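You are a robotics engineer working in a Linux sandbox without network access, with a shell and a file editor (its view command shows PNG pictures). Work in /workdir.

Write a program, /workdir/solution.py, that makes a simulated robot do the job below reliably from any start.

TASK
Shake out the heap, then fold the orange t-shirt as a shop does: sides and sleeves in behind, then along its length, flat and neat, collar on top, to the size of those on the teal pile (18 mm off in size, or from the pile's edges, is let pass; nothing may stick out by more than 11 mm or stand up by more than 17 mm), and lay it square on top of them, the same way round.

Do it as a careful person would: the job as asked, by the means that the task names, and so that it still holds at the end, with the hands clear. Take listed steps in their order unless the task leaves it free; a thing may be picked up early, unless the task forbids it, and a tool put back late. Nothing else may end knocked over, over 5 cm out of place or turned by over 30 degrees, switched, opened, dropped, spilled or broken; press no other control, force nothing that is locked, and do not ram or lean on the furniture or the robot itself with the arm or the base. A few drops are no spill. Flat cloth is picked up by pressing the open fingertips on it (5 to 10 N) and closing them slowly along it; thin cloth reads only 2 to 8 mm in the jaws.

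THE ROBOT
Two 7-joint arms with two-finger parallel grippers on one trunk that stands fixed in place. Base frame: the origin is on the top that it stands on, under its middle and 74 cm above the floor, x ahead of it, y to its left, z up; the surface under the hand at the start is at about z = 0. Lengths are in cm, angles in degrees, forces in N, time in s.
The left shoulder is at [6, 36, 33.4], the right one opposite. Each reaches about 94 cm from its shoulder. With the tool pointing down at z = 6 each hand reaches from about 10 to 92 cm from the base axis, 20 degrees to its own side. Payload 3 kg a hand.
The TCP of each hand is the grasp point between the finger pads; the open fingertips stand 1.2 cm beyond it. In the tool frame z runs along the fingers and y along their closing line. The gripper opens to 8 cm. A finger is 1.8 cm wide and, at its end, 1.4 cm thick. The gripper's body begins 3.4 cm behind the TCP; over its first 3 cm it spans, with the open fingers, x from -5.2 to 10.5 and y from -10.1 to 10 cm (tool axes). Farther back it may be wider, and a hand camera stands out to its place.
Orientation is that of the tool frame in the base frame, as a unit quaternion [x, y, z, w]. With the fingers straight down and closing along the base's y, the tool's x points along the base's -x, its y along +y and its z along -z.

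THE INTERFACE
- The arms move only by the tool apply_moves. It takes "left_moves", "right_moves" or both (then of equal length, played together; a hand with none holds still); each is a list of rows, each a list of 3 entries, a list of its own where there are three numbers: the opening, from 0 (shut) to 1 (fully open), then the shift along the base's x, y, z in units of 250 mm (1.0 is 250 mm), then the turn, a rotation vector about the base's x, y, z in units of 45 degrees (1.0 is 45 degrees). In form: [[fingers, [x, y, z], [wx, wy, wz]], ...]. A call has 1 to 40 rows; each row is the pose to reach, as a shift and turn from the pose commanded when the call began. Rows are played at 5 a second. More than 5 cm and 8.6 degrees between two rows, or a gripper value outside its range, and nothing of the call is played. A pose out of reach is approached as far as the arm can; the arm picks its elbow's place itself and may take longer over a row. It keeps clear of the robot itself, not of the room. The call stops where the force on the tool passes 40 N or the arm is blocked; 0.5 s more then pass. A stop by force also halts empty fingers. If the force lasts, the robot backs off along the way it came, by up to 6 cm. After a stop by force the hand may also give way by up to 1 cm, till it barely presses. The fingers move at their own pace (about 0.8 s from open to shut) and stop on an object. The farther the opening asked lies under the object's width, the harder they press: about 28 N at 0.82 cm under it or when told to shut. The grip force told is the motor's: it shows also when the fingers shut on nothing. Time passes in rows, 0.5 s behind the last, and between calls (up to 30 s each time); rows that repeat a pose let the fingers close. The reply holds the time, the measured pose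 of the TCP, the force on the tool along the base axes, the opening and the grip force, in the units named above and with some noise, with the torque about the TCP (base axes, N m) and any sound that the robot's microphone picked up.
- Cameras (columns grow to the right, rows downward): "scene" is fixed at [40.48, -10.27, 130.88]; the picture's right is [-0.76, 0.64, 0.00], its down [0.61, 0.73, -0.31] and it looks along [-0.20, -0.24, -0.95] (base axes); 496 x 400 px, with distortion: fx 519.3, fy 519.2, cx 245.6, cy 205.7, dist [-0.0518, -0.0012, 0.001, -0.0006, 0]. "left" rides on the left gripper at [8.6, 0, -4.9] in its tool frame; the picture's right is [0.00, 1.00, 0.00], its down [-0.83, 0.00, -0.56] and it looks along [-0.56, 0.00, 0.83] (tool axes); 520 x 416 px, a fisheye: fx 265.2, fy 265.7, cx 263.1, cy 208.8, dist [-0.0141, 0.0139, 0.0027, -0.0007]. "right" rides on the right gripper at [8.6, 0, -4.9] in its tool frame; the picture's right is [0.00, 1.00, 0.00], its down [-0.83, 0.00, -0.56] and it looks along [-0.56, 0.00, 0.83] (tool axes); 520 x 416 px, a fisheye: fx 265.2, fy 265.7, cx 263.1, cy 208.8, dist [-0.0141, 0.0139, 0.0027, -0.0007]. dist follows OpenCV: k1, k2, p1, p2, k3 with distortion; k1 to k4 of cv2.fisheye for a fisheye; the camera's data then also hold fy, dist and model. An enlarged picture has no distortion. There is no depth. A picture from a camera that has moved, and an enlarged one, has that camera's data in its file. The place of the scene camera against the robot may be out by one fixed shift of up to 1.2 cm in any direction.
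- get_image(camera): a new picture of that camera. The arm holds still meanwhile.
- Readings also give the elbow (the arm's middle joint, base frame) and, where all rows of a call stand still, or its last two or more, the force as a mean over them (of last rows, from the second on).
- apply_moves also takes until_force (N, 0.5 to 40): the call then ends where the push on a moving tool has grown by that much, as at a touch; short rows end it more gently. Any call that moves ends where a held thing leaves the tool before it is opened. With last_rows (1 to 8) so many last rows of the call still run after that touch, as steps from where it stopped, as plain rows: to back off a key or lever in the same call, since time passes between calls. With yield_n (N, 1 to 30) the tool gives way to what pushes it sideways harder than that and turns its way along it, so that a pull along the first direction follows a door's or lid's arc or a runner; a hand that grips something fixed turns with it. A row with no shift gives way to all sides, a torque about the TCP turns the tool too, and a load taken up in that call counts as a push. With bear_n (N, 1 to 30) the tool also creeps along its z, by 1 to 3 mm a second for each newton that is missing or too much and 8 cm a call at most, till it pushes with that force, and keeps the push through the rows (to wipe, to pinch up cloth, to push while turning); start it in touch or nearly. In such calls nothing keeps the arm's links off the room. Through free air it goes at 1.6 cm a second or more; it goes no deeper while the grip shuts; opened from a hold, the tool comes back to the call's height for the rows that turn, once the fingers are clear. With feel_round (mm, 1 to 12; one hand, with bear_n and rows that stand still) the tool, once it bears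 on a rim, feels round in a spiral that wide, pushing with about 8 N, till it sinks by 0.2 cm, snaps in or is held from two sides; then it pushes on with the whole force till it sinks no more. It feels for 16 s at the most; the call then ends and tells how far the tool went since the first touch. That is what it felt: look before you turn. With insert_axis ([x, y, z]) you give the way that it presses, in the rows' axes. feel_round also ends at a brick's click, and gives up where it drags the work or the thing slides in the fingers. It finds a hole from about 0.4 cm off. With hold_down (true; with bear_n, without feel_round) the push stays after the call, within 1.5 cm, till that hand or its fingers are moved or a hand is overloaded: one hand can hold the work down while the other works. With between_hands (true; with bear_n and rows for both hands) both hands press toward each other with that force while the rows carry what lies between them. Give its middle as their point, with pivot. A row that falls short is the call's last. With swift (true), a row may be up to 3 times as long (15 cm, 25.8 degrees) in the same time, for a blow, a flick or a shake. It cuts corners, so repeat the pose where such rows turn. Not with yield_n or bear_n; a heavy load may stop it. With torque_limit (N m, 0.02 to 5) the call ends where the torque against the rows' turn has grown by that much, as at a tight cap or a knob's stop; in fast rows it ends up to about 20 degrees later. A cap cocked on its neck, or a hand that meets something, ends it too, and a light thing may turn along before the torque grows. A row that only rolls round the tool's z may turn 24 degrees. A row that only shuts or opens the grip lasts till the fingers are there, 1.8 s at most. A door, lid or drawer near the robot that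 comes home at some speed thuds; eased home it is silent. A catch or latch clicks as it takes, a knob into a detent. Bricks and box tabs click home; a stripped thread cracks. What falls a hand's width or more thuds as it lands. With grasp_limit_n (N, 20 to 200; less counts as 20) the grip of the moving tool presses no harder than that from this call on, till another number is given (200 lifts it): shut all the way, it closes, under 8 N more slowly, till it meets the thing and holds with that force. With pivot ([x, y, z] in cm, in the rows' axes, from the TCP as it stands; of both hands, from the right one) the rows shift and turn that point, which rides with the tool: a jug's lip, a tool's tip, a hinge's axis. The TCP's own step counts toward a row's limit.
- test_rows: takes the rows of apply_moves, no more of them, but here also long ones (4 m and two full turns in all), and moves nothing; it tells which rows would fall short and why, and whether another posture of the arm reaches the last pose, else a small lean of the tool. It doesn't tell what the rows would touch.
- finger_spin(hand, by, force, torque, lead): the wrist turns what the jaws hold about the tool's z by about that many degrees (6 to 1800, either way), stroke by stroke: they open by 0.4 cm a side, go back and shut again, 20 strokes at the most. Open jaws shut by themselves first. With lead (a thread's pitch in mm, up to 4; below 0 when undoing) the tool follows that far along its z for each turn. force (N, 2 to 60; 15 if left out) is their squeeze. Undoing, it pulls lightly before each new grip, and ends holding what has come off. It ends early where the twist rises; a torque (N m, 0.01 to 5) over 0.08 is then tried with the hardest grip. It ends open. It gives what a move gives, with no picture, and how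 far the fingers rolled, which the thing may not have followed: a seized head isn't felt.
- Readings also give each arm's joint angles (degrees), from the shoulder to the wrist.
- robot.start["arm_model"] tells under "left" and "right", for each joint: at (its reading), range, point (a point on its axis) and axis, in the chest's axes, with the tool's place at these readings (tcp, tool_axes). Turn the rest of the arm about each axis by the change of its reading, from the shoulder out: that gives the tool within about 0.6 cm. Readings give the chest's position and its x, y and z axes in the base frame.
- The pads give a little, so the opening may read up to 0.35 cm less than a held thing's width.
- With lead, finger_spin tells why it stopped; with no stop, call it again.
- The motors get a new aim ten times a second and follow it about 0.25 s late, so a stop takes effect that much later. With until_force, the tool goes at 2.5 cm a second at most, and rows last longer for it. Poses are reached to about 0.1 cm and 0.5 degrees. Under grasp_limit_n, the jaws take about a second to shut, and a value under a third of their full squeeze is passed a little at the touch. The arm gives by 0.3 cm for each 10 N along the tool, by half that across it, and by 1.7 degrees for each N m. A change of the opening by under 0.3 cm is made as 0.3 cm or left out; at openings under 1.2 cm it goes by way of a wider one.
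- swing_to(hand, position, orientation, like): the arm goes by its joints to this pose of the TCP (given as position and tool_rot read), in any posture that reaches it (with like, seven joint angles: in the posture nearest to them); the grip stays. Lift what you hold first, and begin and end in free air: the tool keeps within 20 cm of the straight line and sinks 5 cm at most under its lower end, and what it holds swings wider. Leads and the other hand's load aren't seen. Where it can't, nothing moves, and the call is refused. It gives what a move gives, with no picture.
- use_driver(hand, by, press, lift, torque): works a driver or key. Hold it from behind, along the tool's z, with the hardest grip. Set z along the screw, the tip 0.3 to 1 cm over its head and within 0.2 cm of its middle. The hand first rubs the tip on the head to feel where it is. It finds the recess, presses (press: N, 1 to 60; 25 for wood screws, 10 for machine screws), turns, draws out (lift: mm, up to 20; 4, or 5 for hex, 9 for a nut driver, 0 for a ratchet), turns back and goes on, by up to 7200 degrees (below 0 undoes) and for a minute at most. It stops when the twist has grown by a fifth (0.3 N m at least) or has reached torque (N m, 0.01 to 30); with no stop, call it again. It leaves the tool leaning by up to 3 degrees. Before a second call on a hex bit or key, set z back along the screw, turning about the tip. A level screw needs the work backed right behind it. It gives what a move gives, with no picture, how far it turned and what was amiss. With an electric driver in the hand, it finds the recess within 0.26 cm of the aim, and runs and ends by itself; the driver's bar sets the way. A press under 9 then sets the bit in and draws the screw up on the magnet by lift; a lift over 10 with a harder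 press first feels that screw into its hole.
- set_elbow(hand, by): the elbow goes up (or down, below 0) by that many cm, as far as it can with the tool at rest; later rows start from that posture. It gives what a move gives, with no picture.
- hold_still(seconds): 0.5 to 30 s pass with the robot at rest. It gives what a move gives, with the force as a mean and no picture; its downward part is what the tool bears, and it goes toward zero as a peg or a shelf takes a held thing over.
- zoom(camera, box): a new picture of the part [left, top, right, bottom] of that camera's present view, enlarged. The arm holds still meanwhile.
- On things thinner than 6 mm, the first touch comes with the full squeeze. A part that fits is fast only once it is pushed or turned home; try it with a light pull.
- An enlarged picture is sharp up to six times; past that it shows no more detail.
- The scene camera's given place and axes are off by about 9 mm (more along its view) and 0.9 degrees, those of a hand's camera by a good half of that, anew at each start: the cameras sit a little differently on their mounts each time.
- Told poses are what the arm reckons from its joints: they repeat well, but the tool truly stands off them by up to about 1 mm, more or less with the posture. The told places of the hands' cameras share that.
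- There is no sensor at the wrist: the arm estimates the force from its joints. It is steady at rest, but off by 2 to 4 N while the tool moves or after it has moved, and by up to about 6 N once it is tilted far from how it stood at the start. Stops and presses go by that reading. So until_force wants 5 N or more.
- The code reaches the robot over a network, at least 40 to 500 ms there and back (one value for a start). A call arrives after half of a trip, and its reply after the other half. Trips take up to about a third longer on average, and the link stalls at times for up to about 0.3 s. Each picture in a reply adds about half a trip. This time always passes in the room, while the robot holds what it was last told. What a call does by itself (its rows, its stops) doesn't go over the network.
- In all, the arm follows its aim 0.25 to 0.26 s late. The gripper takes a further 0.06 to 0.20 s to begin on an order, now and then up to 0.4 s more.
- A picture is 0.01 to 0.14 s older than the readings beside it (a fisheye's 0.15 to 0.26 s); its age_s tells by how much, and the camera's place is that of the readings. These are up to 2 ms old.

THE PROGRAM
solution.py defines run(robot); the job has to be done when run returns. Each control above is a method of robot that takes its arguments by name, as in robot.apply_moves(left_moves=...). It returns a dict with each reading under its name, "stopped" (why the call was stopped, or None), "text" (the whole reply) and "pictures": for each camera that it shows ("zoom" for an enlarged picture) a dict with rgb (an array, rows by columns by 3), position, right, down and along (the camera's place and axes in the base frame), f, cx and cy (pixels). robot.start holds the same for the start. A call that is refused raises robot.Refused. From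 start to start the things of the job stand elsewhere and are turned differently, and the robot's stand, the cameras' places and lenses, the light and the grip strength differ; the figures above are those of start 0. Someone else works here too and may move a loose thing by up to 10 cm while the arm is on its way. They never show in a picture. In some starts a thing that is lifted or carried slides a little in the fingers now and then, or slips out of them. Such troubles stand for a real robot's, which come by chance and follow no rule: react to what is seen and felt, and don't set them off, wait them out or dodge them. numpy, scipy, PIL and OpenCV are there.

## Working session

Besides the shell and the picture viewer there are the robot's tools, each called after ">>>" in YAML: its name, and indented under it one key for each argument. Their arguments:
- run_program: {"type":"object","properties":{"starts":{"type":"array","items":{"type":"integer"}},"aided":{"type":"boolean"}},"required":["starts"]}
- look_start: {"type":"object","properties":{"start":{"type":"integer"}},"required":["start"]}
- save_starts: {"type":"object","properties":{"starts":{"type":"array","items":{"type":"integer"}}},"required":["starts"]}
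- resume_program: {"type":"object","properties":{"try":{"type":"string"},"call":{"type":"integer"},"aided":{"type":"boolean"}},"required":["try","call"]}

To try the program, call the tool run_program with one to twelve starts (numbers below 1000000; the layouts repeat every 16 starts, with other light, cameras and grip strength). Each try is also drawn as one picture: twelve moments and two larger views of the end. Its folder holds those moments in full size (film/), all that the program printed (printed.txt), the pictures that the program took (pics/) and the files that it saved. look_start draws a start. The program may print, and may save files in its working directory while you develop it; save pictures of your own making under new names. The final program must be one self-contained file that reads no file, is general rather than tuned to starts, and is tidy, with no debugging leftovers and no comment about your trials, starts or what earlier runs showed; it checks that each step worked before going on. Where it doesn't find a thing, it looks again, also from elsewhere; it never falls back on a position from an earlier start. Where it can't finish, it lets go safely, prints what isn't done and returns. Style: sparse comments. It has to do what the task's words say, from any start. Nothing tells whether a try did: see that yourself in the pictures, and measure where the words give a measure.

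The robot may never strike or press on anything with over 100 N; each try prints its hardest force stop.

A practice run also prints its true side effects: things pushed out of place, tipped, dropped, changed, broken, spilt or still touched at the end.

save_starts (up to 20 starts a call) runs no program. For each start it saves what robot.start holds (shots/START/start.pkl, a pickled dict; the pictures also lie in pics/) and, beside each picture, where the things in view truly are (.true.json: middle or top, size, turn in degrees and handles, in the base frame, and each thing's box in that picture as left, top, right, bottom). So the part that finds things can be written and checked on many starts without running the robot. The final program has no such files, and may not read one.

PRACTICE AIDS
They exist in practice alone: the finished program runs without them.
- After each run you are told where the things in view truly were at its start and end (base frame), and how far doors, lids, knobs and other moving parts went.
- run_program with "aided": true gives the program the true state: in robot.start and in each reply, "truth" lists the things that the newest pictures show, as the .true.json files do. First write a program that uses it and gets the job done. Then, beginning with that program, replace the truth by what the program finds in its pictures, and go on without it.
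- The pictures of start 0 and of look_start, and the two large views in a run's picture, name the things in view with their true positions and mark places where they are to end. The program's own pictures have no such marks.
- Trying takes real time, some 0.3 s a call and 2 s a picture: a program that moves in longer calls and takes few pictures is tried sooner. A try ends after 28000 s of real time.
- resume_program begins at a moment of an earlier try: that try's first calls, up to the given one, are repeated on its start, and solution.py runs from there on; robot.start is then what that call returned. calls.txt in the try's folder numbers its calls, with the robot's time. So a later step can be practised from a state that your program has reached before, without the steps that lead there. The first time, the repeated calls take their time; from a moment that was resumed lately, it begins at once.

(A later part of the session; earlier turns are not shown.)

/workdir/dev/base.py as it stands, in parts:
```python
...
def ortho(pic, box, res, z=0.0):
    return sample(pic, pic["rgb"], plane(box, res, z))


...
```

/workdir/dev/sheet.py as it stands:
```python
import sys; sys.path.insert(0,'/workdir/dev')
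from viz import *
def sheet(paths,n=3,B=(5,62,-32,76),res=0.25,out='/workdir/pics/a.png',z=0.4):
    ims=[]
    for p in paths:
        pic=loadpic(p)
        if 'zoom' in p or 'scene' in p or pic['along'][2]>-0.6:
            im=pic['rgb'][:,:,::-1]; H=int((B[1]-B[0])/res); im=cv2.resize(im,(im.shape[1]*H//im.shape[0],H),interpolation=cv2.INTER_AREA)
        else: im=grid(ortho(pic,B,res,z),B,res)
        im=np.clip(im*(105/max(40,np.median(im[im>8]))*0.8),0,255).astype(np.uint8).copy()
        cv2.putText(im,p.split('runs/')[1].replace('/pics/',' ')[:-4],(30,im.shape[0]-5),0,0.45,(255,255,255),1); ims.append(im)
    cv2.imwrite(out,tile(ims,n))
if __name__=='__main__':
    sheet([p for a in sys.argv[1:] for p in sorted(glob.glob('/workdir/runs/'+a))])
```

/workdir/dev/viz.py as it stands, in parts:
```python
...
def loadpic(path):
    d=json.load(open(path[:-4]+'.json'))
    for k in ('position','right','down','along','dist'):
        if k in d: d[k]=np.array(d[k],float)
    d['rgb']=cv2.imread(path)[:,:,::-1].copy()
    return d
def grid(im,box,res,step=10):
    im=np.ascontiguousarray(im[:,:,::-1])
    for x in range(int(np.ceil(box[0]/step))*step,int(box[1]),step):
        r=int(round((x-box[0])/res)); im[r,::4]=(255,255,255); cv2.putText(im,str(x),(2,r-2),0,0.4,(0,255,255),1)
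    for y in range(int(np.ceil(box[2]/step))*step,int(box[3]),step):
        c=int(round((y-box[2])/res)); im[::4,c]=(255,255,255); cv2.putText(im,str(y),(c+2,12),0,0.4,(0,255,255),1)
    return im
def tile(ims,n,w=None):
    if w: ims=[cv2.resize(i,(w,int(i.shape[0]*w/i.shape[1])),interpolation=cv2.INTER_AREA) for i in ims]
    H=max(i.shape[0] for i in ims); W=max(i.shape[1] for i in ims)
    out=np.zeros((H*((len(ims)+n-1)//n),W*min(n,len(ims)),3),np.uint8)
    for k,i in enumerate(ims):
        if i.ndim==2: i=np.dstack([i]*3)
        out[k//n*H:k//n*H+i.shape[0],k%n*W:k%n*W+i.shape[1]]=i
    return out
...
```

```bash
cd /workdir; cat dev/end.py dev/relief.py dev/looks.py dev/raw.py dev/show.sh dev/smoke.py dev/fake.py dev/common.py; ls runs | tail -15; nproc; free -g
```

```text
"""end.py NCOLS PX RUNGLOB [packet]: last stereo pair in the pile's frame."""
import sys,re; sys.path.insert(0,'/workdir/dev')
from viz import *
from base import *
from relief import pairs, centre_of
M=np.c_[[0,1,0],[-0.826,0,-0.564],[-0.564,0,0.826]]
def fix(p,d):
    R=np.c_[p['right'],p['down'],p['along']]@M.T
    return dict(p,position=p['position']+R@np.array(d))
def frame(c,yaw,z,half=15,res=0.06):
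    a=np.array([np.cos(np.radians(yaw)),np.sin(np.radians(yaw))]); s=np.array([-a[1],a[0]])
    A,S=np.meshgrid(np.arange(-half,half,res),np.arange(-half,half,res),indexing='ij')
    xy=c+A[...,None]*a+S[...,None]*s
    return np.dstack([xy,np.full_like(A,z)]),a,s
def relief(a,b,P,ax,res):
    def grey(p):
        g=sample(p,p['rgb'],P).astype(np.float32).sum(2); g=np.log(g+10)
        g=cv2.GaussianBlur(g,(0,0),0.7)-cv2.GaussianBlur(g,(0,0),6); g/=np.sqrt(cv2.GaussianBlur(g*g,(0,0),8))+0.004
        return np.clip(128+45*g,0,255).astype(np.uint8)
    dis=cv2.DISOpticalFlow_create(cv2.DISOPTICAL_FLOW_PRESET_MEDIUM); dis.setFinestScale(0); dis.setPatchSize(12); dis.setPatchStride(3)
    flow=dis.calc(grey(a),grey(b),None)[...,::-1]*res@np.array(ax)
    z=P[0,0,2]; B=(b['position']-a['position'])[:2]; n=np.linalg.norm(B); d=-(flow@B)/n; H=a['position'][2]-z
    return z+H*d/(n+d)
def nums(l): return [float(x) for x in re.findall(r'-?\d+\.?\d*',l)]
def draw(run,px,packet):
    L=open(run+'/log.txt').read().split('\n')
    m=[l for l in L if l.startswith('mount left [')]; d=np.array(nums(m[-1]))/10 if m else np.zeros(3)
    PP=[p for p in pairs(run) if (centre_of(p[1],2)[1]<3)!=packet]
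    if not PP: return
    n,a,b=PP[-1]; a,b=fix(a,d),fix(b,d); res=0.06
    if packet:
        v=nums([l for l in L if l.startswith('bundle')][-1]); yaw=v[3]+180; c=np.array(v[4:6])-12*np.array([np.cos(np.radians(yaw)),np.sin(np.radians(yaw))]); z0=0; size=(23.1,20.6)
    else:
        v=nums([l for l in L if l.startswith('pile [')][-1]); c=np.array(v[:2]); yaw=v[4]-90; z0=4.1; size=(max(v[2:4]),min(v[2:4]))
    P,ax,s=frame(c,yaw,z0+1.4)
    h=relief(a,b,P,(ax,s),res); im=sample(a,a['rgb'],P)
    lg=np.log(cv2.GaussianBlur(im.astype(np.float32),(0,0),1)+3); hue=lg[...,0]-lg[...,1]
    mid=hue[200:300,200:300].mean(); mask=biggest(ndimage.binary_opening(hue>mid-0.17,iterations=3)); mask=ndimage.binary_fill_holes(mask)
    I,J=np.nonzero(mask); A,S=I*res-15,J*res-15
    inner=ndimage.binary_erosion(mask,iterations=10); hs=cv2.medianBlur(h.astype(np.float32),5)[inner]
    T=[l for l in L if 'truth' in l]; top=T[-1].split()[-1] if T and not packet else ''
    txt=['len %.1f (%.1f..%.1f) wid %.1f (%.1f..%.1f)'%(np.ptp(A),A.min(),A.max(),np.ptp(S),S.min(),S.max()),'h50 %.1f h90 %.1f h99.5 %.1f top %s'%(*np.percentile(hs,[50,90,99.5]),top)]
    print(run.split('/')[-1],*txt,'pile',size)
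    col=cv2.applyColorMap(np.clip((h-z0)/5*255,0,255).astype(np.uint8),cv2.COLORMAP_TURBO); col[~mask]//=4
    im=np.ascontiguousarray(np.clip(im*(105/np.median(im[mask][:,0])*1.3),0,255).astype(np.uint8)[...,::-1])
    for g,colr in ((0,(0,255,0)),(1.1,(0,255,255))):
        p=[int((15+k*(size[i]/2+g))/res) for k in(-1,1) for i in (1,0)]; cv2.rectangle(im,p[:2],p[2:],colr,1)
    out=cv2.resize(np.hstack([im,col]),(2*px,px),interpolation=cv2.INTER_AREA)
    cv2.putText(out,run.split('/')[-1],(3,px-4),0,0.42,(255,255,255),1)
    for k,t in enumerate(txt): cv2.putText(out,t,(px-20,11+k*(px-15)),0,0.38,(255,255,255),1)
    return out
if __name__=='__main__':
    ims=[draw(d,int(sys.argv[2]),k) for d in sorted(glob.glob('/workdir/runs/'+sys.argv[3]),key=lambda d:(d.split('_')[0],int(d.split('start')[1]))) for k in ((True,False) if len(sys.argv)>4 else (False,))]
    cv2.imwrite('/workdir/pics/a.png',tile([i for i in ims if i is not None],int(sys.argv[1])))
import sys; sys.path.insert(0,'/workdir/dev')
from viz import *
from base import plane
from scipy import ndimage
def relief(a,b,box,res,z):
    def grey(p):
        g=ortho(p,box,res,z).astype(np.float32).sum(2); g=np.log(g+10)
        g=cv2.GaussianBlur(g,(0,0),0.7)-cv2.GaussianBlur(g,(0,0),6); g/=np.sqrt(cv2.GaussianBlur(g*g,(0,0),8))+0.004
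        return np.clip(128+45*g,0,255).astype(np.uint8)
    dis=cv2.DISOpticalFlow_create(cv2.DISOPTICAL_FLOW_PRESET_MEDIUM); dis.setFinestScale(0); dis.setPatchSize(12); dis.setPatchStride(3)
    flow=dis.calc(grey(a),grey(b),None)[...,::-1]*res
    B=(b['position']-a['position'])[:2]; n=np.linalg.norm(B); d=-(flow@B)/n; H=a['position'][2]-z
    return z+H*d/(n+d)
def centre_of(p,z):
    h,w=p['rgb'].shape[:2]; d=p['along']+p['right']*(w/2-p['cx'])/p['f']+p['down']*(h/2-p['cy'])/p['f']
    return (p['position']+d*(z-p['position'][2])/d[2])[:2]
def pairs(run):
    Z=sorted(glob.glob(run+'/pics/*_zoom.png')); P=[loadpic(z) for z in Z]
    return [(Z[i],P[i],P[i+1]) for i in range(len(P)-1) if abs(np.linalg.norm(P[i+1]['position']-P[i]['position'])-8)<0.7]
def draw(name,a,b,px=330):
    half=a['rgb'].shape[1]/2/a['f']*a['position'][2]*0.95; c=centre_of(a,2); z=5 if c[1]<3 else 1
    half=min(half,27); hx=min(half,16); box=(c[0]-hx,c[0]+hx,c[1]-half,c[1]+half); res=half/260
    h=relief(a,b,box,res,z); lo=4 if z==5 else 0
    col=cv2.applyColorMap(np.clip((h-lo)/5*255,0,255).astype(np.uint8),cv2.COLORMAP_TURBO)
    im=ortho(a,box,res,z+1); im=np.clip(im*(95/np.median(im)),0,255).astype(np.uint8); im=grid(im,box,res)
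    out=np.hstack([im,col]); out=cv2.resize(out,(out.shape[1]*px//out.shape[0],px),interpolation=cv2.INTER_AREA)
    cv2.putText(out,name.split('runs/')[1].replace('/pics/',' ')[:-9],(5,px-5),0,0.45,(255,255,255),1)
    return out
if __name__=='__main__':
    ims=[draw(*p,px=int(sys.argv[2])) for r in sys.argv[3:] for d in sorted(glob.glob('/workdir/runs/'+r)) for p in pairs(d)]
    cv2.imwrite('/workdir/pics/a.png',tile(ims,int(sys.argv[1])))
import sys; sys.path.insert(0,'/workdir/dev')
from sheet import *
run=sys.argv[1]; starts=sys.argv[2].split(','); n=int(sys.argv[3]) if len(sys.argv)>3 else 6; last=len(sys.argv)>4
ims=[]; B=(10,60,0,68); res=0.27 if n>4 else 0.2
for s in starts:
    row=[]
    for p in sorted(glob.glob(f'/workdir/runs/{run}_start{s}/pics/*_left.png'))[1:]:
        pic=loadpic(p)
        if pic['position'][2]>45 and abs(pic['position'][1]-33)<3 and int(os.path.basename(p)[:3])>4:
            im=grid(ortho(pic,B,res,0.5),B,res)
            im=np.clip(im*(105/max(40,np.median(im[im>8]))*0.9),0,255).astype(np.uint8).copy()
            cv2.putText(im,s+':'+os.path.basename(p)[:3],(30,im.shape[0]-5),0,0.45,(255,255,255),1); row.append(im)
    row=row[-n:] if last else row[:n]
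    ims+=row+[np.zeros((10,10,3),np.uint8)]*(n-len(row))
cv2.imwrite('/workdir/pics/a.png',tile(ims,n))
import sys; sys.path.insert(0,'/workdir/dev')
from viz import *
n=int(sys.argv[1]); w=int(sys.argv[2]); ims=[]
for a in sys.argv[3:]:
    for p in sorted(glob.glob('/workdir/runs/'+a+'.png')):
        im=cv2.imread(p); im=np.clip(im*(100/max(40,np.median(im[im>8]))),0,255).astype(np.uint8).copy()
        if 'zoom' not in p and 'scene' not in p and 'film' not in p: im=im[20:360,40:480].copy()
        im=cv2.resize(im,(w,im.shape[0]*w//im.shape[1]),interpolation=cv2.INTER_AREA)
        cv2.putText(im,p.split('runs/')[1].replace('/pics/',' ')[:-4],(5,im.shape[0]-5),0,0.45,(255,255,255),1); ims.append(im)
cv2.imwrite('/workdir/pics/a.png',tile(ims,n))
#!/bin/bash
# usage: show.sh RUN [grep-pattern]
for d in /workdir/runs/$1_start*; do echo "== $(basename $d)"; grep -E "${2:-.}" $d/log.txt | sed 's/out of reach, approached as far as the arm can//g; s/the arm would meet the other arm/MEET/g; s/real [0-9]* //; s/, /,/g' | cut -c1-${3:-260}; done
import sys,os; sys.path.insert(0,'/workdir/dev'); os.makedirs('/tmp/w',exist_ok=True); os.chdir('/tmp/w')
import fake, numpy as np
ns={}; exec(open('/workdir/solution.py').read(),ns)
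ns['mount_error']=lambda *a: np.zeros(3)
for k in map(int,sys.argv[1:] or [0]):
    ns['layout']=lambda r:k; ns['LOG']=open('log.txt','w')
    r=fake.Fake(k); r.start['pictures']['right']=r.start['pictures']['left']=__import__('viz').loadpic('/workdir/runs/017_start0/pics/002_left.png'); ns['run'](r); print(k,'time',round(r.r['time_s']))
"""Dry run of solution.py against a stub that only checks row limits and reach."""
import sys, pickle, runpy, numpy as np, os
from scipy.spatial.transform import Rotation as Rot
class Fake:
    class Refused(Exception): pass
    def __init__(s, n=0):
        s.start = pickle.load(open(f'/workdir/shots/{n}/start.pkl','rb')); s.r = dict(s.start); s.t=0
    def apply_moves(s, **kw):
        r = dict(s.r); k = 3 if kw.get('swift') else 1
        for h in ('left','right'):
            rows = kw.get(h+'_moves')
            if not rows: continue
            assert len(rows) <= 40
            p=np.zeros(3); q=Rot.identity()
            for g,d,w in rows:
                d=np.array(d)*25; w=Rot.from_rotvec(np.array(w)*45,degrees=True)
                assert 0<=g<=1 and np.linalg.norm(d-p)<=5*k and np.degrees((w*q.inv()).magnitude())<=8.6*k, (h,np.linalg.norm(d-p),np.degrees((w*q.inv()).magnitude()))
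                p,q=d,w
            r[h+'_position']=(np.array(r[h+'_position'])+p).tolist(); r[h+'_tool_rot']=(q*Rot.from_quat(r[h+'_tool_rot'])).as_quat().tolist(); r[h+'_opening']=max(g*8,0.4)
            n=len(rows)
        r['time_s']+=n*0.2+0.8; s.r=r
        return r
    def get_image(s, camera): return s.r
    def hold_still(s, seconds): return s.r
    def zoom(s, camera, box): return {'pictures':{'zoom':s.r['pictures']['left']}}
    def swing_to(s, hand, position, orientation, like):
        s.r=dict(s.r); s.r[hand+'_position']=position; s.r[hand+'_tool_rot']=orientation; return s.r

def shake(A, hands, amp=(0, 0, 6), n=2):
    amp = np.array(amp, float)
    A.play({h: [(A.pos[h] + amp * s, A.rot[h], 0) for s in [-1, 1] * n + [0]] for h in hands}, swift=True)

def shot(A, h):
    r = A.robot.get_image(camera=h)
    A.truth = truth(r)
    return r["pictures"][h]

def flat_points(pic, wood, z=0.5):
    P = plane(BOX, RES, z)
    m = sample(pic, orange(pic, wood), P) > 0.15
    m = biggest(ndimage.binary_opening(m, iterations=2))
    return P[m][:, :2]

def hang_length(pic, wood, pos):
    v = unit((pos - pic["position"])[:2]); u = np.array([-v[1], v[0], 0])
    S, Z = np.meshgrid(np.arange(-25, 25, RES), np.arange(0, pos[2], RES))
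    P = at(pos, 0) + S[..., None] * u + Z[..., None] * np.array([0, 0, 1])
    m = biggest(ndimage.binary_opening(sample(pic, orange(pic, wood), P) > 0.15, iterations=2))
    return pos[2] - Z[m].min()

034_start8
034_start9
035_start2
036_start0
036_start1
036_start10
036_start12
036_start13
036_start15
036_start3
036_start4
036_start5
036_start6
036_start8
036_start9
2
               total        used        free      shared  buff/cache   available
Mem:               3           0           3           0           0           3
Swap:              0           0           0
```

```bash
cd /workdir; python dev/looks.py 036 4,15,10,12 5; dev/show.sh 036 'far half|half folded|sleeve|strip|corner|flip grips' 200 | sed -n 1,200p | awk '/start4$|start15$|start10$|start12$/{p=1;print;next} /^==/{p=0} p'
```

```text
== 036_start10
far half [28.7,39.2,90.0,1.0,-0.0] miss 0.02
corner [45.4,62.0] [-16.5,46.8]
flip grips [39.3,20.8] [39.9,61.4] {'right': (np.float64(89.15680448018172),np.float64(0.0)),'left': (np.float64(-0.8431955198182948),np.float64(0.0))}
half folded [29.1,35.2,79.1,1.0,-0.0,-3.7,-12.7] miss 0.04 fold at [9.6,16.0]
sleeve [51.0,20.7] [-24.3,13.6] 35.54 hem [49.8,52.4] [-16.7,44.4] 32.26
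strip 19.27 19.81 length 49.99 heading 83.51 ends [23.7,11.4] [29.4,61.1]
== 036_start12
far half [28.7,35.4,89.6,1.0,0.0] miss 0.03
corner [43.9,59.7] [-15.2,48.3]
flip grips [39.6,16.6] [38.5,58.2] {'right': (np.float64(91.55191648578122),np.float64(0.0)),'left': (np.float64(1.551916485781227),np.float64(0.0))}
half folded [27.5,36.0,84.0,1.0,-0.0,-4.4,-11.5] miss 0.07 fold at [10.4,12.8]
sleeve [50.2,23.6] [-24.2,13.6] 35.12 hem [47.0,50.6] [-17.4,40.2] 29.83
strip 17.57 19.74 length 48.62 heading 83.41 ends [23.3,12.6] [28.9,60.9]
== 036_start15
far half [29.0,35.6,93.3,1.0,0.0] miss 0.03
corner [42.9,60.6] [-15.6,47.9]
flip grips [41.5,17.4] [37.5,59.1] {'right': (np.float64(95.41521747807614),np.float64(0.0)),'left': (np.float64(5.415217478076151),np.float64(0.0))}
half folded [26.9,37.2,87.7,1.0,0.0,-5.4,-10.8] miss 0.02 fold at [12.0,9.6]
sleeve [50.5,24.8] [-23.6,12.6] 35.47 hem [43.2,60.2] [-15.1,47.0] 24.94
strip 18.81 20.43 length 50.07 heading 83.24 ends [23.3,13.5] [29.2,63.2]
== 036_start4
far half [30.9,37.3,89.9,1.0,0.0] miss 0.02
corner [46.6,61.5] [-15.6,47.9]
flip grips [42.1,18.2] [41.1,60.2] {'right': (np.float64(91.35061167409361),np.float64(0.0)),'left': (np.float64(1.3506116740936136),np.float64(0.0))}
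half folded [26.5,36.9,86.8,1.0,0.0,-6.3,-10.3] miss 0.02 fold at [11.5,8.9]
sleeve [50.6,24.1] [-24.4,12.4] 35.65 hem [43.4,59.6] [-15.5,47.0] 24.58
strip 18.66 20.4 length 50.44 heading 81.13 ends [22.6,13.4] [30.4,63.2]
```

View /workdir/pics/a.png

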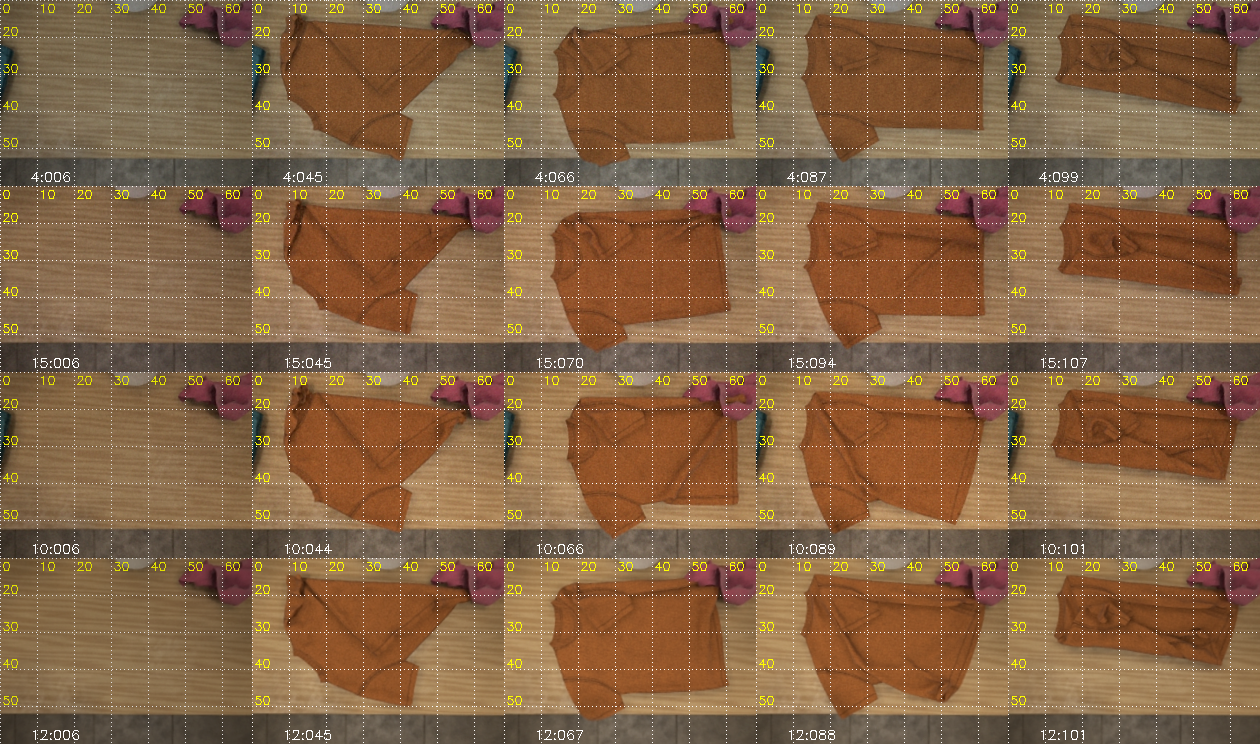

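```bash
cd /workdir; for s in 4 15; do ls runs/036_start$s/pics | grep png | tr '\n' ' '; echo; grep -nE 'pinch|outer|sleeve' runs/036_start$s/log.txt | tail -4 | cut -c1-220; done; sed -n 84,102p runs/036_start4/calls.txt | cut -c1-200; cat dev/viz.py
```

```text
000_left.png 000_right.png 000_scene.png 002_left.png 003_right.png 006_left.png 007_right.png 018_left.png 022_left.png 045_left.png 066_left.png 067_zoom.png 087_left.png 092_left.png 093_right.png 099_left.png 101_left.png 102_zoom.png 104_left.png 105_zoom.png 113_left.png 114_right.png 117_left.png 118_right.png 120_left.png 121_right.png 129_left.png 130_zoom.png 132_left.png 133_zoom.png 135_left.png 136_zoom.png 140_right.png 144_right.png 146_left.png 151_left.png 154_left.png 155_right.png 158_left.png 164_left.png 165_zoom.png 167_left.png 168_zoom.png 
41:pinch 0.50 7 real 1260 sim 120.4 L [41.3, 60.2, 1.4] 0.48 [-0.1, 1.6, 7.2] R [42.2, 18.4, 1.5] 0.37 [0.5, -0.6, 8.0] 
53:sleeve [50.6, 24.1] [-24.4, 12.4] 35.65 hem [43.4, 59.6] [-15.5, 47.0] 24.58
54:pinch 0.50 7 real 1633 sim 159.8 L [43.5, 59.6, 1.5] 0.41 [-2.1, 1.6, 6.6] R [50.7, 24.2, 1.4] 0.41 [0.0, -2.1, 7.3] 
55:outer real 1692 sim 163.5 L [38.4, 60.1, 2.9] 0.39 [0.1, 1.0, -1.3] R [25.0, 26.7, 2.7] 0.41 [0.9, -1.1, -1.8] 
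000_left.png 000_right.png 000_scene.png 002_left.png 003_right.png 006_left.png 007_right.png 019_left.png 023_left.png 045_left.png 070_left.png 071_zoom.png 094_left.png 099_left.png 100_right.png 107_left.png 109_left.png 110_zoom.png 112_left.png 113_zoom.png 122_left.png 123_right.png 125_left.png 126_right.png 129_left.png 130_right.png 138_left.png 139_zoom.png 141_left.png 142_zoom.png 144_left.png 145_zoom.png 149_right.png 153_right.png 156_left.png 160_left.png 164_left.png 165_right.png 167_left.png 168_right.png 
40:pinch 0.65 7 real 1443 sim 146.8 L [37.5, 59.1, 1.5] 0.36 [-1.3, -1.8, 3.8] R [41.6, 17.6, 1.5] 0.34 [1.0, 2.3, 7.1] 
49:sleeve [50.5, 24.8] [-23.6, 12.6] 35.47 hem [43.2, 60.2] [-15.1, 47.0] 24.94
50:pinch 0.50 7 real 1840 sim 191.3 L [43.2, 60.3, 1.5] 0.43 [-1.8, -1.3, 7.1] R [50.5, 24.9, 1.5] 0.41 [1.7, 0.8, 6.7] 
51:outer real 1931 sim 195.2 L [37.5, 60.7, 3.0] 0.42 [-0.9, -1.3, 1.8] R [25.2, 27.1, 2.8] 0.41 [0.9, 0.0, 0.9] 
84 180.3 s swing_to
85 184.1 s swing_to
86 185.9 s apply_moves
87 187.8 s apply_moves
88 189.9 s apply_moves
89 190.9 s apply_moves
90 191.1 s get_image
91 191.2 s get_image
92 198.7 s apply_moves
93 198.8 s get_image
94 199.1 s get_image
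95 202.2 s apply_moves
96 202.4 s get_image
97 202.7 s get_image
98 204.8 s apply_moves
99 205.9 s apply_moves
100 207.7 s apply_moves
101 210.2 s apply_moves
102 214.5 s swing_to
import sys; sys.path.insert(0,'/workdir/dev')
import numpy as np, cv2, json, pickle, glob, os
from base import project, ortho
def loadpic(path):
    d=json.load(open(path[:-4]+'.json'))
    for k in ('position','right','down','along','dist'):
        if k in d: d[k]=np.array(d[k],float)
    d['rgb']=cv2.imread(path)[:,:,::-1].copy()
    return d
def grid(im,box,res,step=10):
    im=np.ascontiguousarray(im[:,:,::-1])
    for x in range(int(np.ceil(box[0]/step))*step,int(box[1]),step):
        r=int(round((x-box[0])/res)); im[r,::4]=(255,255,255); cv2.putText(im,str(x),(2,r-2),0,0.4,(0,255,255),1)
    for y in range(int(np.ceil(box[2]/step))*step,int(box[3]),step):
        c=int(round((y-box[2])/res)); im[::4,c]=(255,255,255); cv2.putText(im,str(y),(c+2,12),0,0.4,(0,255,255),1)
    return im
def tile(ims,n,w=None):
    if w: ims=[cv2.resize(i,(w,int(i.shape[0]*w/i.shape[1])),interpolation=cv2.INTER_AREA) for i in ims]
    H=max(i.shape[0] for i in ims); W=max(i.shape[1] for i in ims)
    out=np.zeros((H*((len(ims)+n-1)//n),W*min(n,len(ims)),3),np.uint8)
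    for k,i in enumerate(ims):
        if i.ndim==2: i=np.dstack([i]*3)
        out[k//n*H:k//n*H+i.shape[0],k%n*W:k%n*W+i.shape[1]]=i
    return out
def load_code(*names):
    ns={}
    for n in names: exec(open(f'/workdir/dev/{n}.py').read(),ns)
    import types; return types.SimpleNamespace(**ns)
def draw_lie(S,im,lie,box,res,col=(0,255,0)):
    C=S.CUT; pts=np.vstack([np.linspace(a,b,20) for a,b in zip(C,np.roll(C,-1,0))])
    xy=lie.place(pts); px=np.c_[(xy[:,1]-box[2])/res,(xy[:,0]-box[0])/res]
    cv2.polylines(im,[np.round(px).astype(np.int32)],True,col,1)
    return im
```

```bash
cd /workdir; cat > /tmp/v.py <<'E'
import sys; sys.path.insert(0,'/workdir/dev')
from viz import *
ims=[]
for p,z in (('036_start4/pics/087_left',0.5),('036_start4/pics/093_right',0.7),('036_start4/pics/102_zoom',0.8),('036_start15/pics/094_left',0.5),('036_start15/pics/100_right',0.7),('036_start15/pics/110_zoom',0.8)):
    pic=loadpic('/workdir/runs/'+p+'.png'); B=(10,56,6,44); res=0.095
    im=ortho(pic,B,res,z); im=np.clip(im*(95/max(30,np.median(im[im>8]))),0,255).astype(np.uint8)
    ims.append(grid(im,B,res,5))
cv2.imwrite('/workdir/pics/a.png',tile(ims,3))
E
python /tmp/v.py
```

```text
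(no output)
```

View /workdir/pics/a.png

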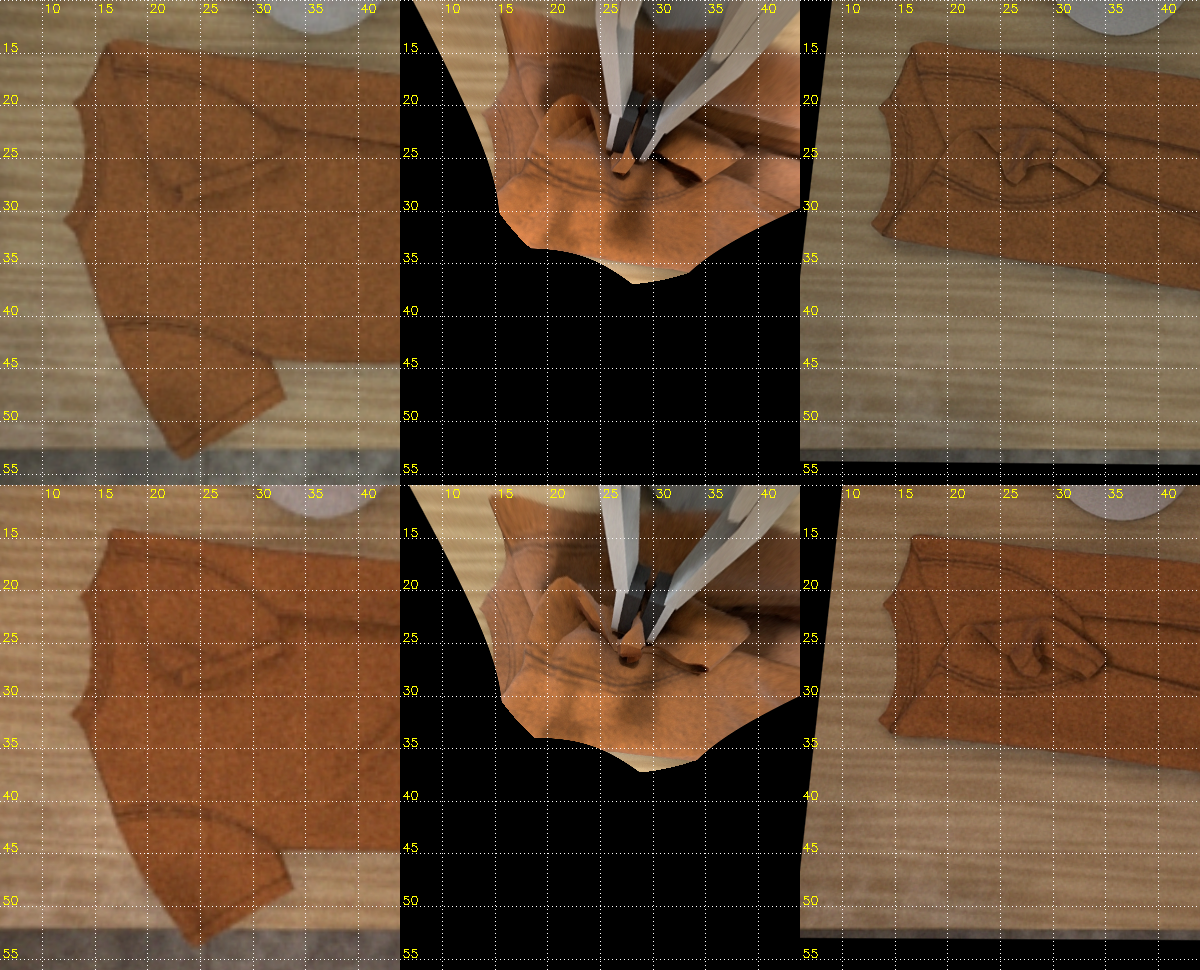

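```bash
cd /workdir; for s in 4 12 10 15; do echo == $s; grep -nE 'get_image|zoom' runs/036_start$s/calls.txt | cut -d: -f2 | awk '{printf "%s@%s(%s) ",$1,$2,substr($4,1,1)}'; echo; grep -E 'MOVE|mount|front' runs/036_start$s/log.txt | tr '\n' ';'; echo; done; sed -n 30,56p runs/036_start12/log.txt | cut -c1-200
```

```text
== 4
2@3.3(g) 3@3.5(g) 5@5.8(g) 6@6.0(g) 15@25.5(g) 18@32.0(g) 34@73.6(g) 50@108.7(g) 51@109.2(z) 67@147.8(g) 71@163.6(g) 72@163.8(g) 77@172.1(g) 79@173.7(g) 80@173.9(z) 82@175.6(g) 83@175.8(z) 90@191.1(g) 91@191.2(g) 93@198.8(g) 94@199.1(g) 96@202.4(g) 97@202.7(g) 104@216.2(g) 105@216.6(z) 107@218.2(g) 108@218.4(z) 110@220.1(g) 111@220.3(z) 114@226.4(g) 118@231.9(g) 120@234.1(g) 124@239.0(g) 127@247.7(g) 128@247.9(g) 130@252.1(g) 136@261.2(g) 137@261.5(z) 139@263.1(g) 140@263.3(z) 
mount left [-0.3, -0.5, 5.4];mount right [-0.7, 2.2, -0.6];front 52.4 pile left 5.2;MOVE spread 5.7;MOVE lay_open 73.5;MOVE flip 108.5;
== 12
2@3.2(g) 3@3.6(g) 5@6.0(g) 6@6.3(g) 15@26.6(g) 18@33.4(g) 34@71.9(g) 50@114.2(g) 51@115.0(z) 67@155.2(g) 71@171.8(g) 72@172.1(g) 78@182.5(g) 80@184.3(g) 81@184.6(z) 83@186.4(g) 84@186.7(z) 91@203.1(g) 92@203.4(g) 94@211.3(g) 95@211.7(g) 97@215.0(g) 98@215.5(g) 105@230.3(g) 106@230.8(z) 108@232.7(g) 109@233.0(z) 111@234.8(g) 112@235.1(z) 115@242.3(g) 119@248.2(g) 122@252.3(g) 126@257.6(g) 129@261.7(g) 133@267.2(g) 135@270.4(g) 139@275.6(g) 140@275.9(g) 
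mount left [1.7, -3.3, 0.5];mount right [-3.7, -1.1, 0.7];front 52.0 pile left -2.6;MOVE spread 5.8;MOVE lay_open 71.7;MOVE flip 114.0;
== 10
2@3.4(g) 3@3.8(g) 5@6.5(g) 6@7.0(g) 15@29.2(g) 18@36.2(g) 33@76.1(g) 49@120.1(g) 50@120.9(z) 67@165.7(g) 71@178.5(g) 72@178.9(g) 77@188.1(g) 79@190.1(g) 80@190.4(z) 82@193.2(g) 83@193.6(z) 93@216.5(g) 94@216.9(g) 96@224.9(g) 97@225.5(g) 99@229.3(g) 100@229.8(g) 107@244.1(g) 108@244.9(z) 110@246.9(g) 111@247.3(z) 113@249.3(g) 114@249.7(z) 117@256.4(g) 121@262.1(g) 123@264.7(g) 127@270.8(g) 129@277.4(g) 130@277.8(g) 
mount left [0.5, -8.3, -5.6];mount right [4.7, 2.0, -6.5];front 52.8 pile left 3.2;MOVE spread 6.2;MOVE lay_open 75.7;MOVE flip 119.8;
== 15
2@3.7(g) 3@4.3(g) 5@7.2(g) 6@7.8(g) 15@29.4(g) 18@36.8(g) 34@76.0(g) 52@131.1(g) 53@132.0(z) 71@177.9(g) 75@195.6(g) 76@196.2(g) 82@207.8(g) 84@210.0(g) 85@210.6(z) 87@212.9(g) 88@213.4(z) 95@231.3(g) 96@231.8(g) 98@240.1(g) 99@240.8(g) 101@244.8(g) 102@245.5(g) 109@265.3(g) 110@266.4(z) 112@268.6(g) 113@269.2(z) 115@271.5(g) 116@272.1(z) 119@279.2(g) 123@286.1(g) 125@289.0(g) 129@295.0(g) 132@306.1(g) 133@306.7(g) 135@309.6(g) 136@310.2(g) 
mount left [3.6, -3.2, -1.6];mount right [1.5, 1.8, 1.5];front 52.2 pile left -1.2;MOVE spread 6.8;MOVE lay_open 75.6;MOVE flip 130.7;
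span 34.93
taut 42.93 [0.1, 0.2, 1.4, 3.0]
shaken real 991 sim 99.5 L [49.0, 61.8, 45.1] 0.29 [-1.8, -1.7, -0.4] R [49.0, 19.5, 45.1] 0.4 [-1.2, 1.3, -1.5] 
laid real 1072 sim 105.6 L [17.5, 61.8, 3.0] 0.29 [0.9, -2.3, -1.0] R [19.5, 19.5, 3.0] 0.4 [-0.4, 0.6, -2.1] 
    joints [-48.9, 10.7, -13.1, 167.1, 13.2, 14.0, 24.8] [50.6, 37.6, 23.7, 119.3, -30.9, 29.1, 92.2]
   truth [[44.3, 60.0, 1.2], [12.3, 58.1, 0.7], [29.6, 25.1, 0.9], [54.3, 22.2, -1.6], [27.7, 13.5, 0.2]] open 0.77 top 3.0
far half [28.7, 35.4, 89.6, 1.0, 0.0] miss 0.03
FACE 1.0 true True
MOVE flip 114.0
corner [43.9, 59.7] [-15.2, 48.3]
flip grips [39.6, 16.6] [38.5, 58.2] {'right': (np.float64(91.55191648578122), np.float64(0.0)), 'left': (np.float64(1.551916485781227), np.float64(0.0))}
pinch 0.50 7 real 1199 sim 126.1 L [38.6, 58.2, 1.5] 0.29 [-1.4, -1.8, 6.9] R [39.7, 16.7, 1.4] 0.43 [-1.1, 1.4, 6.9] 
lifted real 1215 sim 127.4 L [38.5, 58.2, 6.2] 0.29 [-0.9, 0.2, -2.0] R [39.6, 16.6, 6.0] 0.4 [0.1, 0.4, -0.6] 
span 38.59
taut 46.59 [0.1, 0.3, 1.5, 3.9]
shaken real 1340 sim 139.3 L [49.0, 62.4, 45.0] 0.29 [-0.5, -2.0, -0.7] R [49.0, 17.1, 45.1] 0.4 [0.4, 2.9, -0.7] 
laid real 1407 sim 145.3 L [21.5, 62.1, 3.0] 0.29 [1.6, -2.9, 0.0] R [16.5, 17.0, 3.0] 0.4 [0.4, 2.2, -0.4] 
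    joints [-41.2, 12.4, -11.1, 166.4, 24.4, 6.9, -83.6] [61.7, 32.2, 14.9, 126.7, -20.5, 23.3, 10.4]
   truth [[24.7, 60.2, 0.4], [45.4, 54.4, 0.2], [52.8, 22.4, 0.7], [29.8, 23.1, 1.9], [25.7, 13.2, 0.2]] open 0.77 top 2.7
half folded [27.5, 36.0, 84.0, 1.0, -0.0, -4.4, -11.5] miss 0.07 fold at [10.4, 12.8]
sleeve [50.2, 23.6] [-24.2, 13.6] 35.12 hem [47.0, 50.6] [-17.4, 40.2] 29.83
pinch 0.50 7 real 1534 sim 167.8 L [47.0, 50.7, 1.4] 0.4 [-1.8, -1.0, 6.9] R [50.3, 23.7, 1.4] 0.43 [0.2, -0.2, 7.6] 
outer real 1596 sim 171.6 L [31.6, 51.7, 2.9] 0.36 [-1.5, -1.2, -0.4] R [25.0, 25.4, 2.7] 0.43 [0.1, 0.0, -1.2] 
   truth [[25.8, 60.4, 0.4], [31.8, 54.4, 1.7], [27.6, 24.3, 2.2], [29.9, 23.3, 1.4], [26.0, 13.3, 0.2]] open 0.49 top 4.2
   truth [[25.8, 60.4, 0.4], [31.8, 54.4, 1.7], [27.6, 24.3, 2.2], [29.9, 23.3, 1.4], [26.0, 13.3, 0.2]] open 0.49 top 4.2
posture left [-24.2, -19.0, 23.4, 113.2, 6.4, 106.3, -2.9]
swing real 1674 sim 182.3 L [44.0, 33.0, 48.0] 7.99 [0.8, -0.6, -0.8] R [37.9, -38.1, 37.4] 7.96 [-1.3, -0.1, -2.1] 
```

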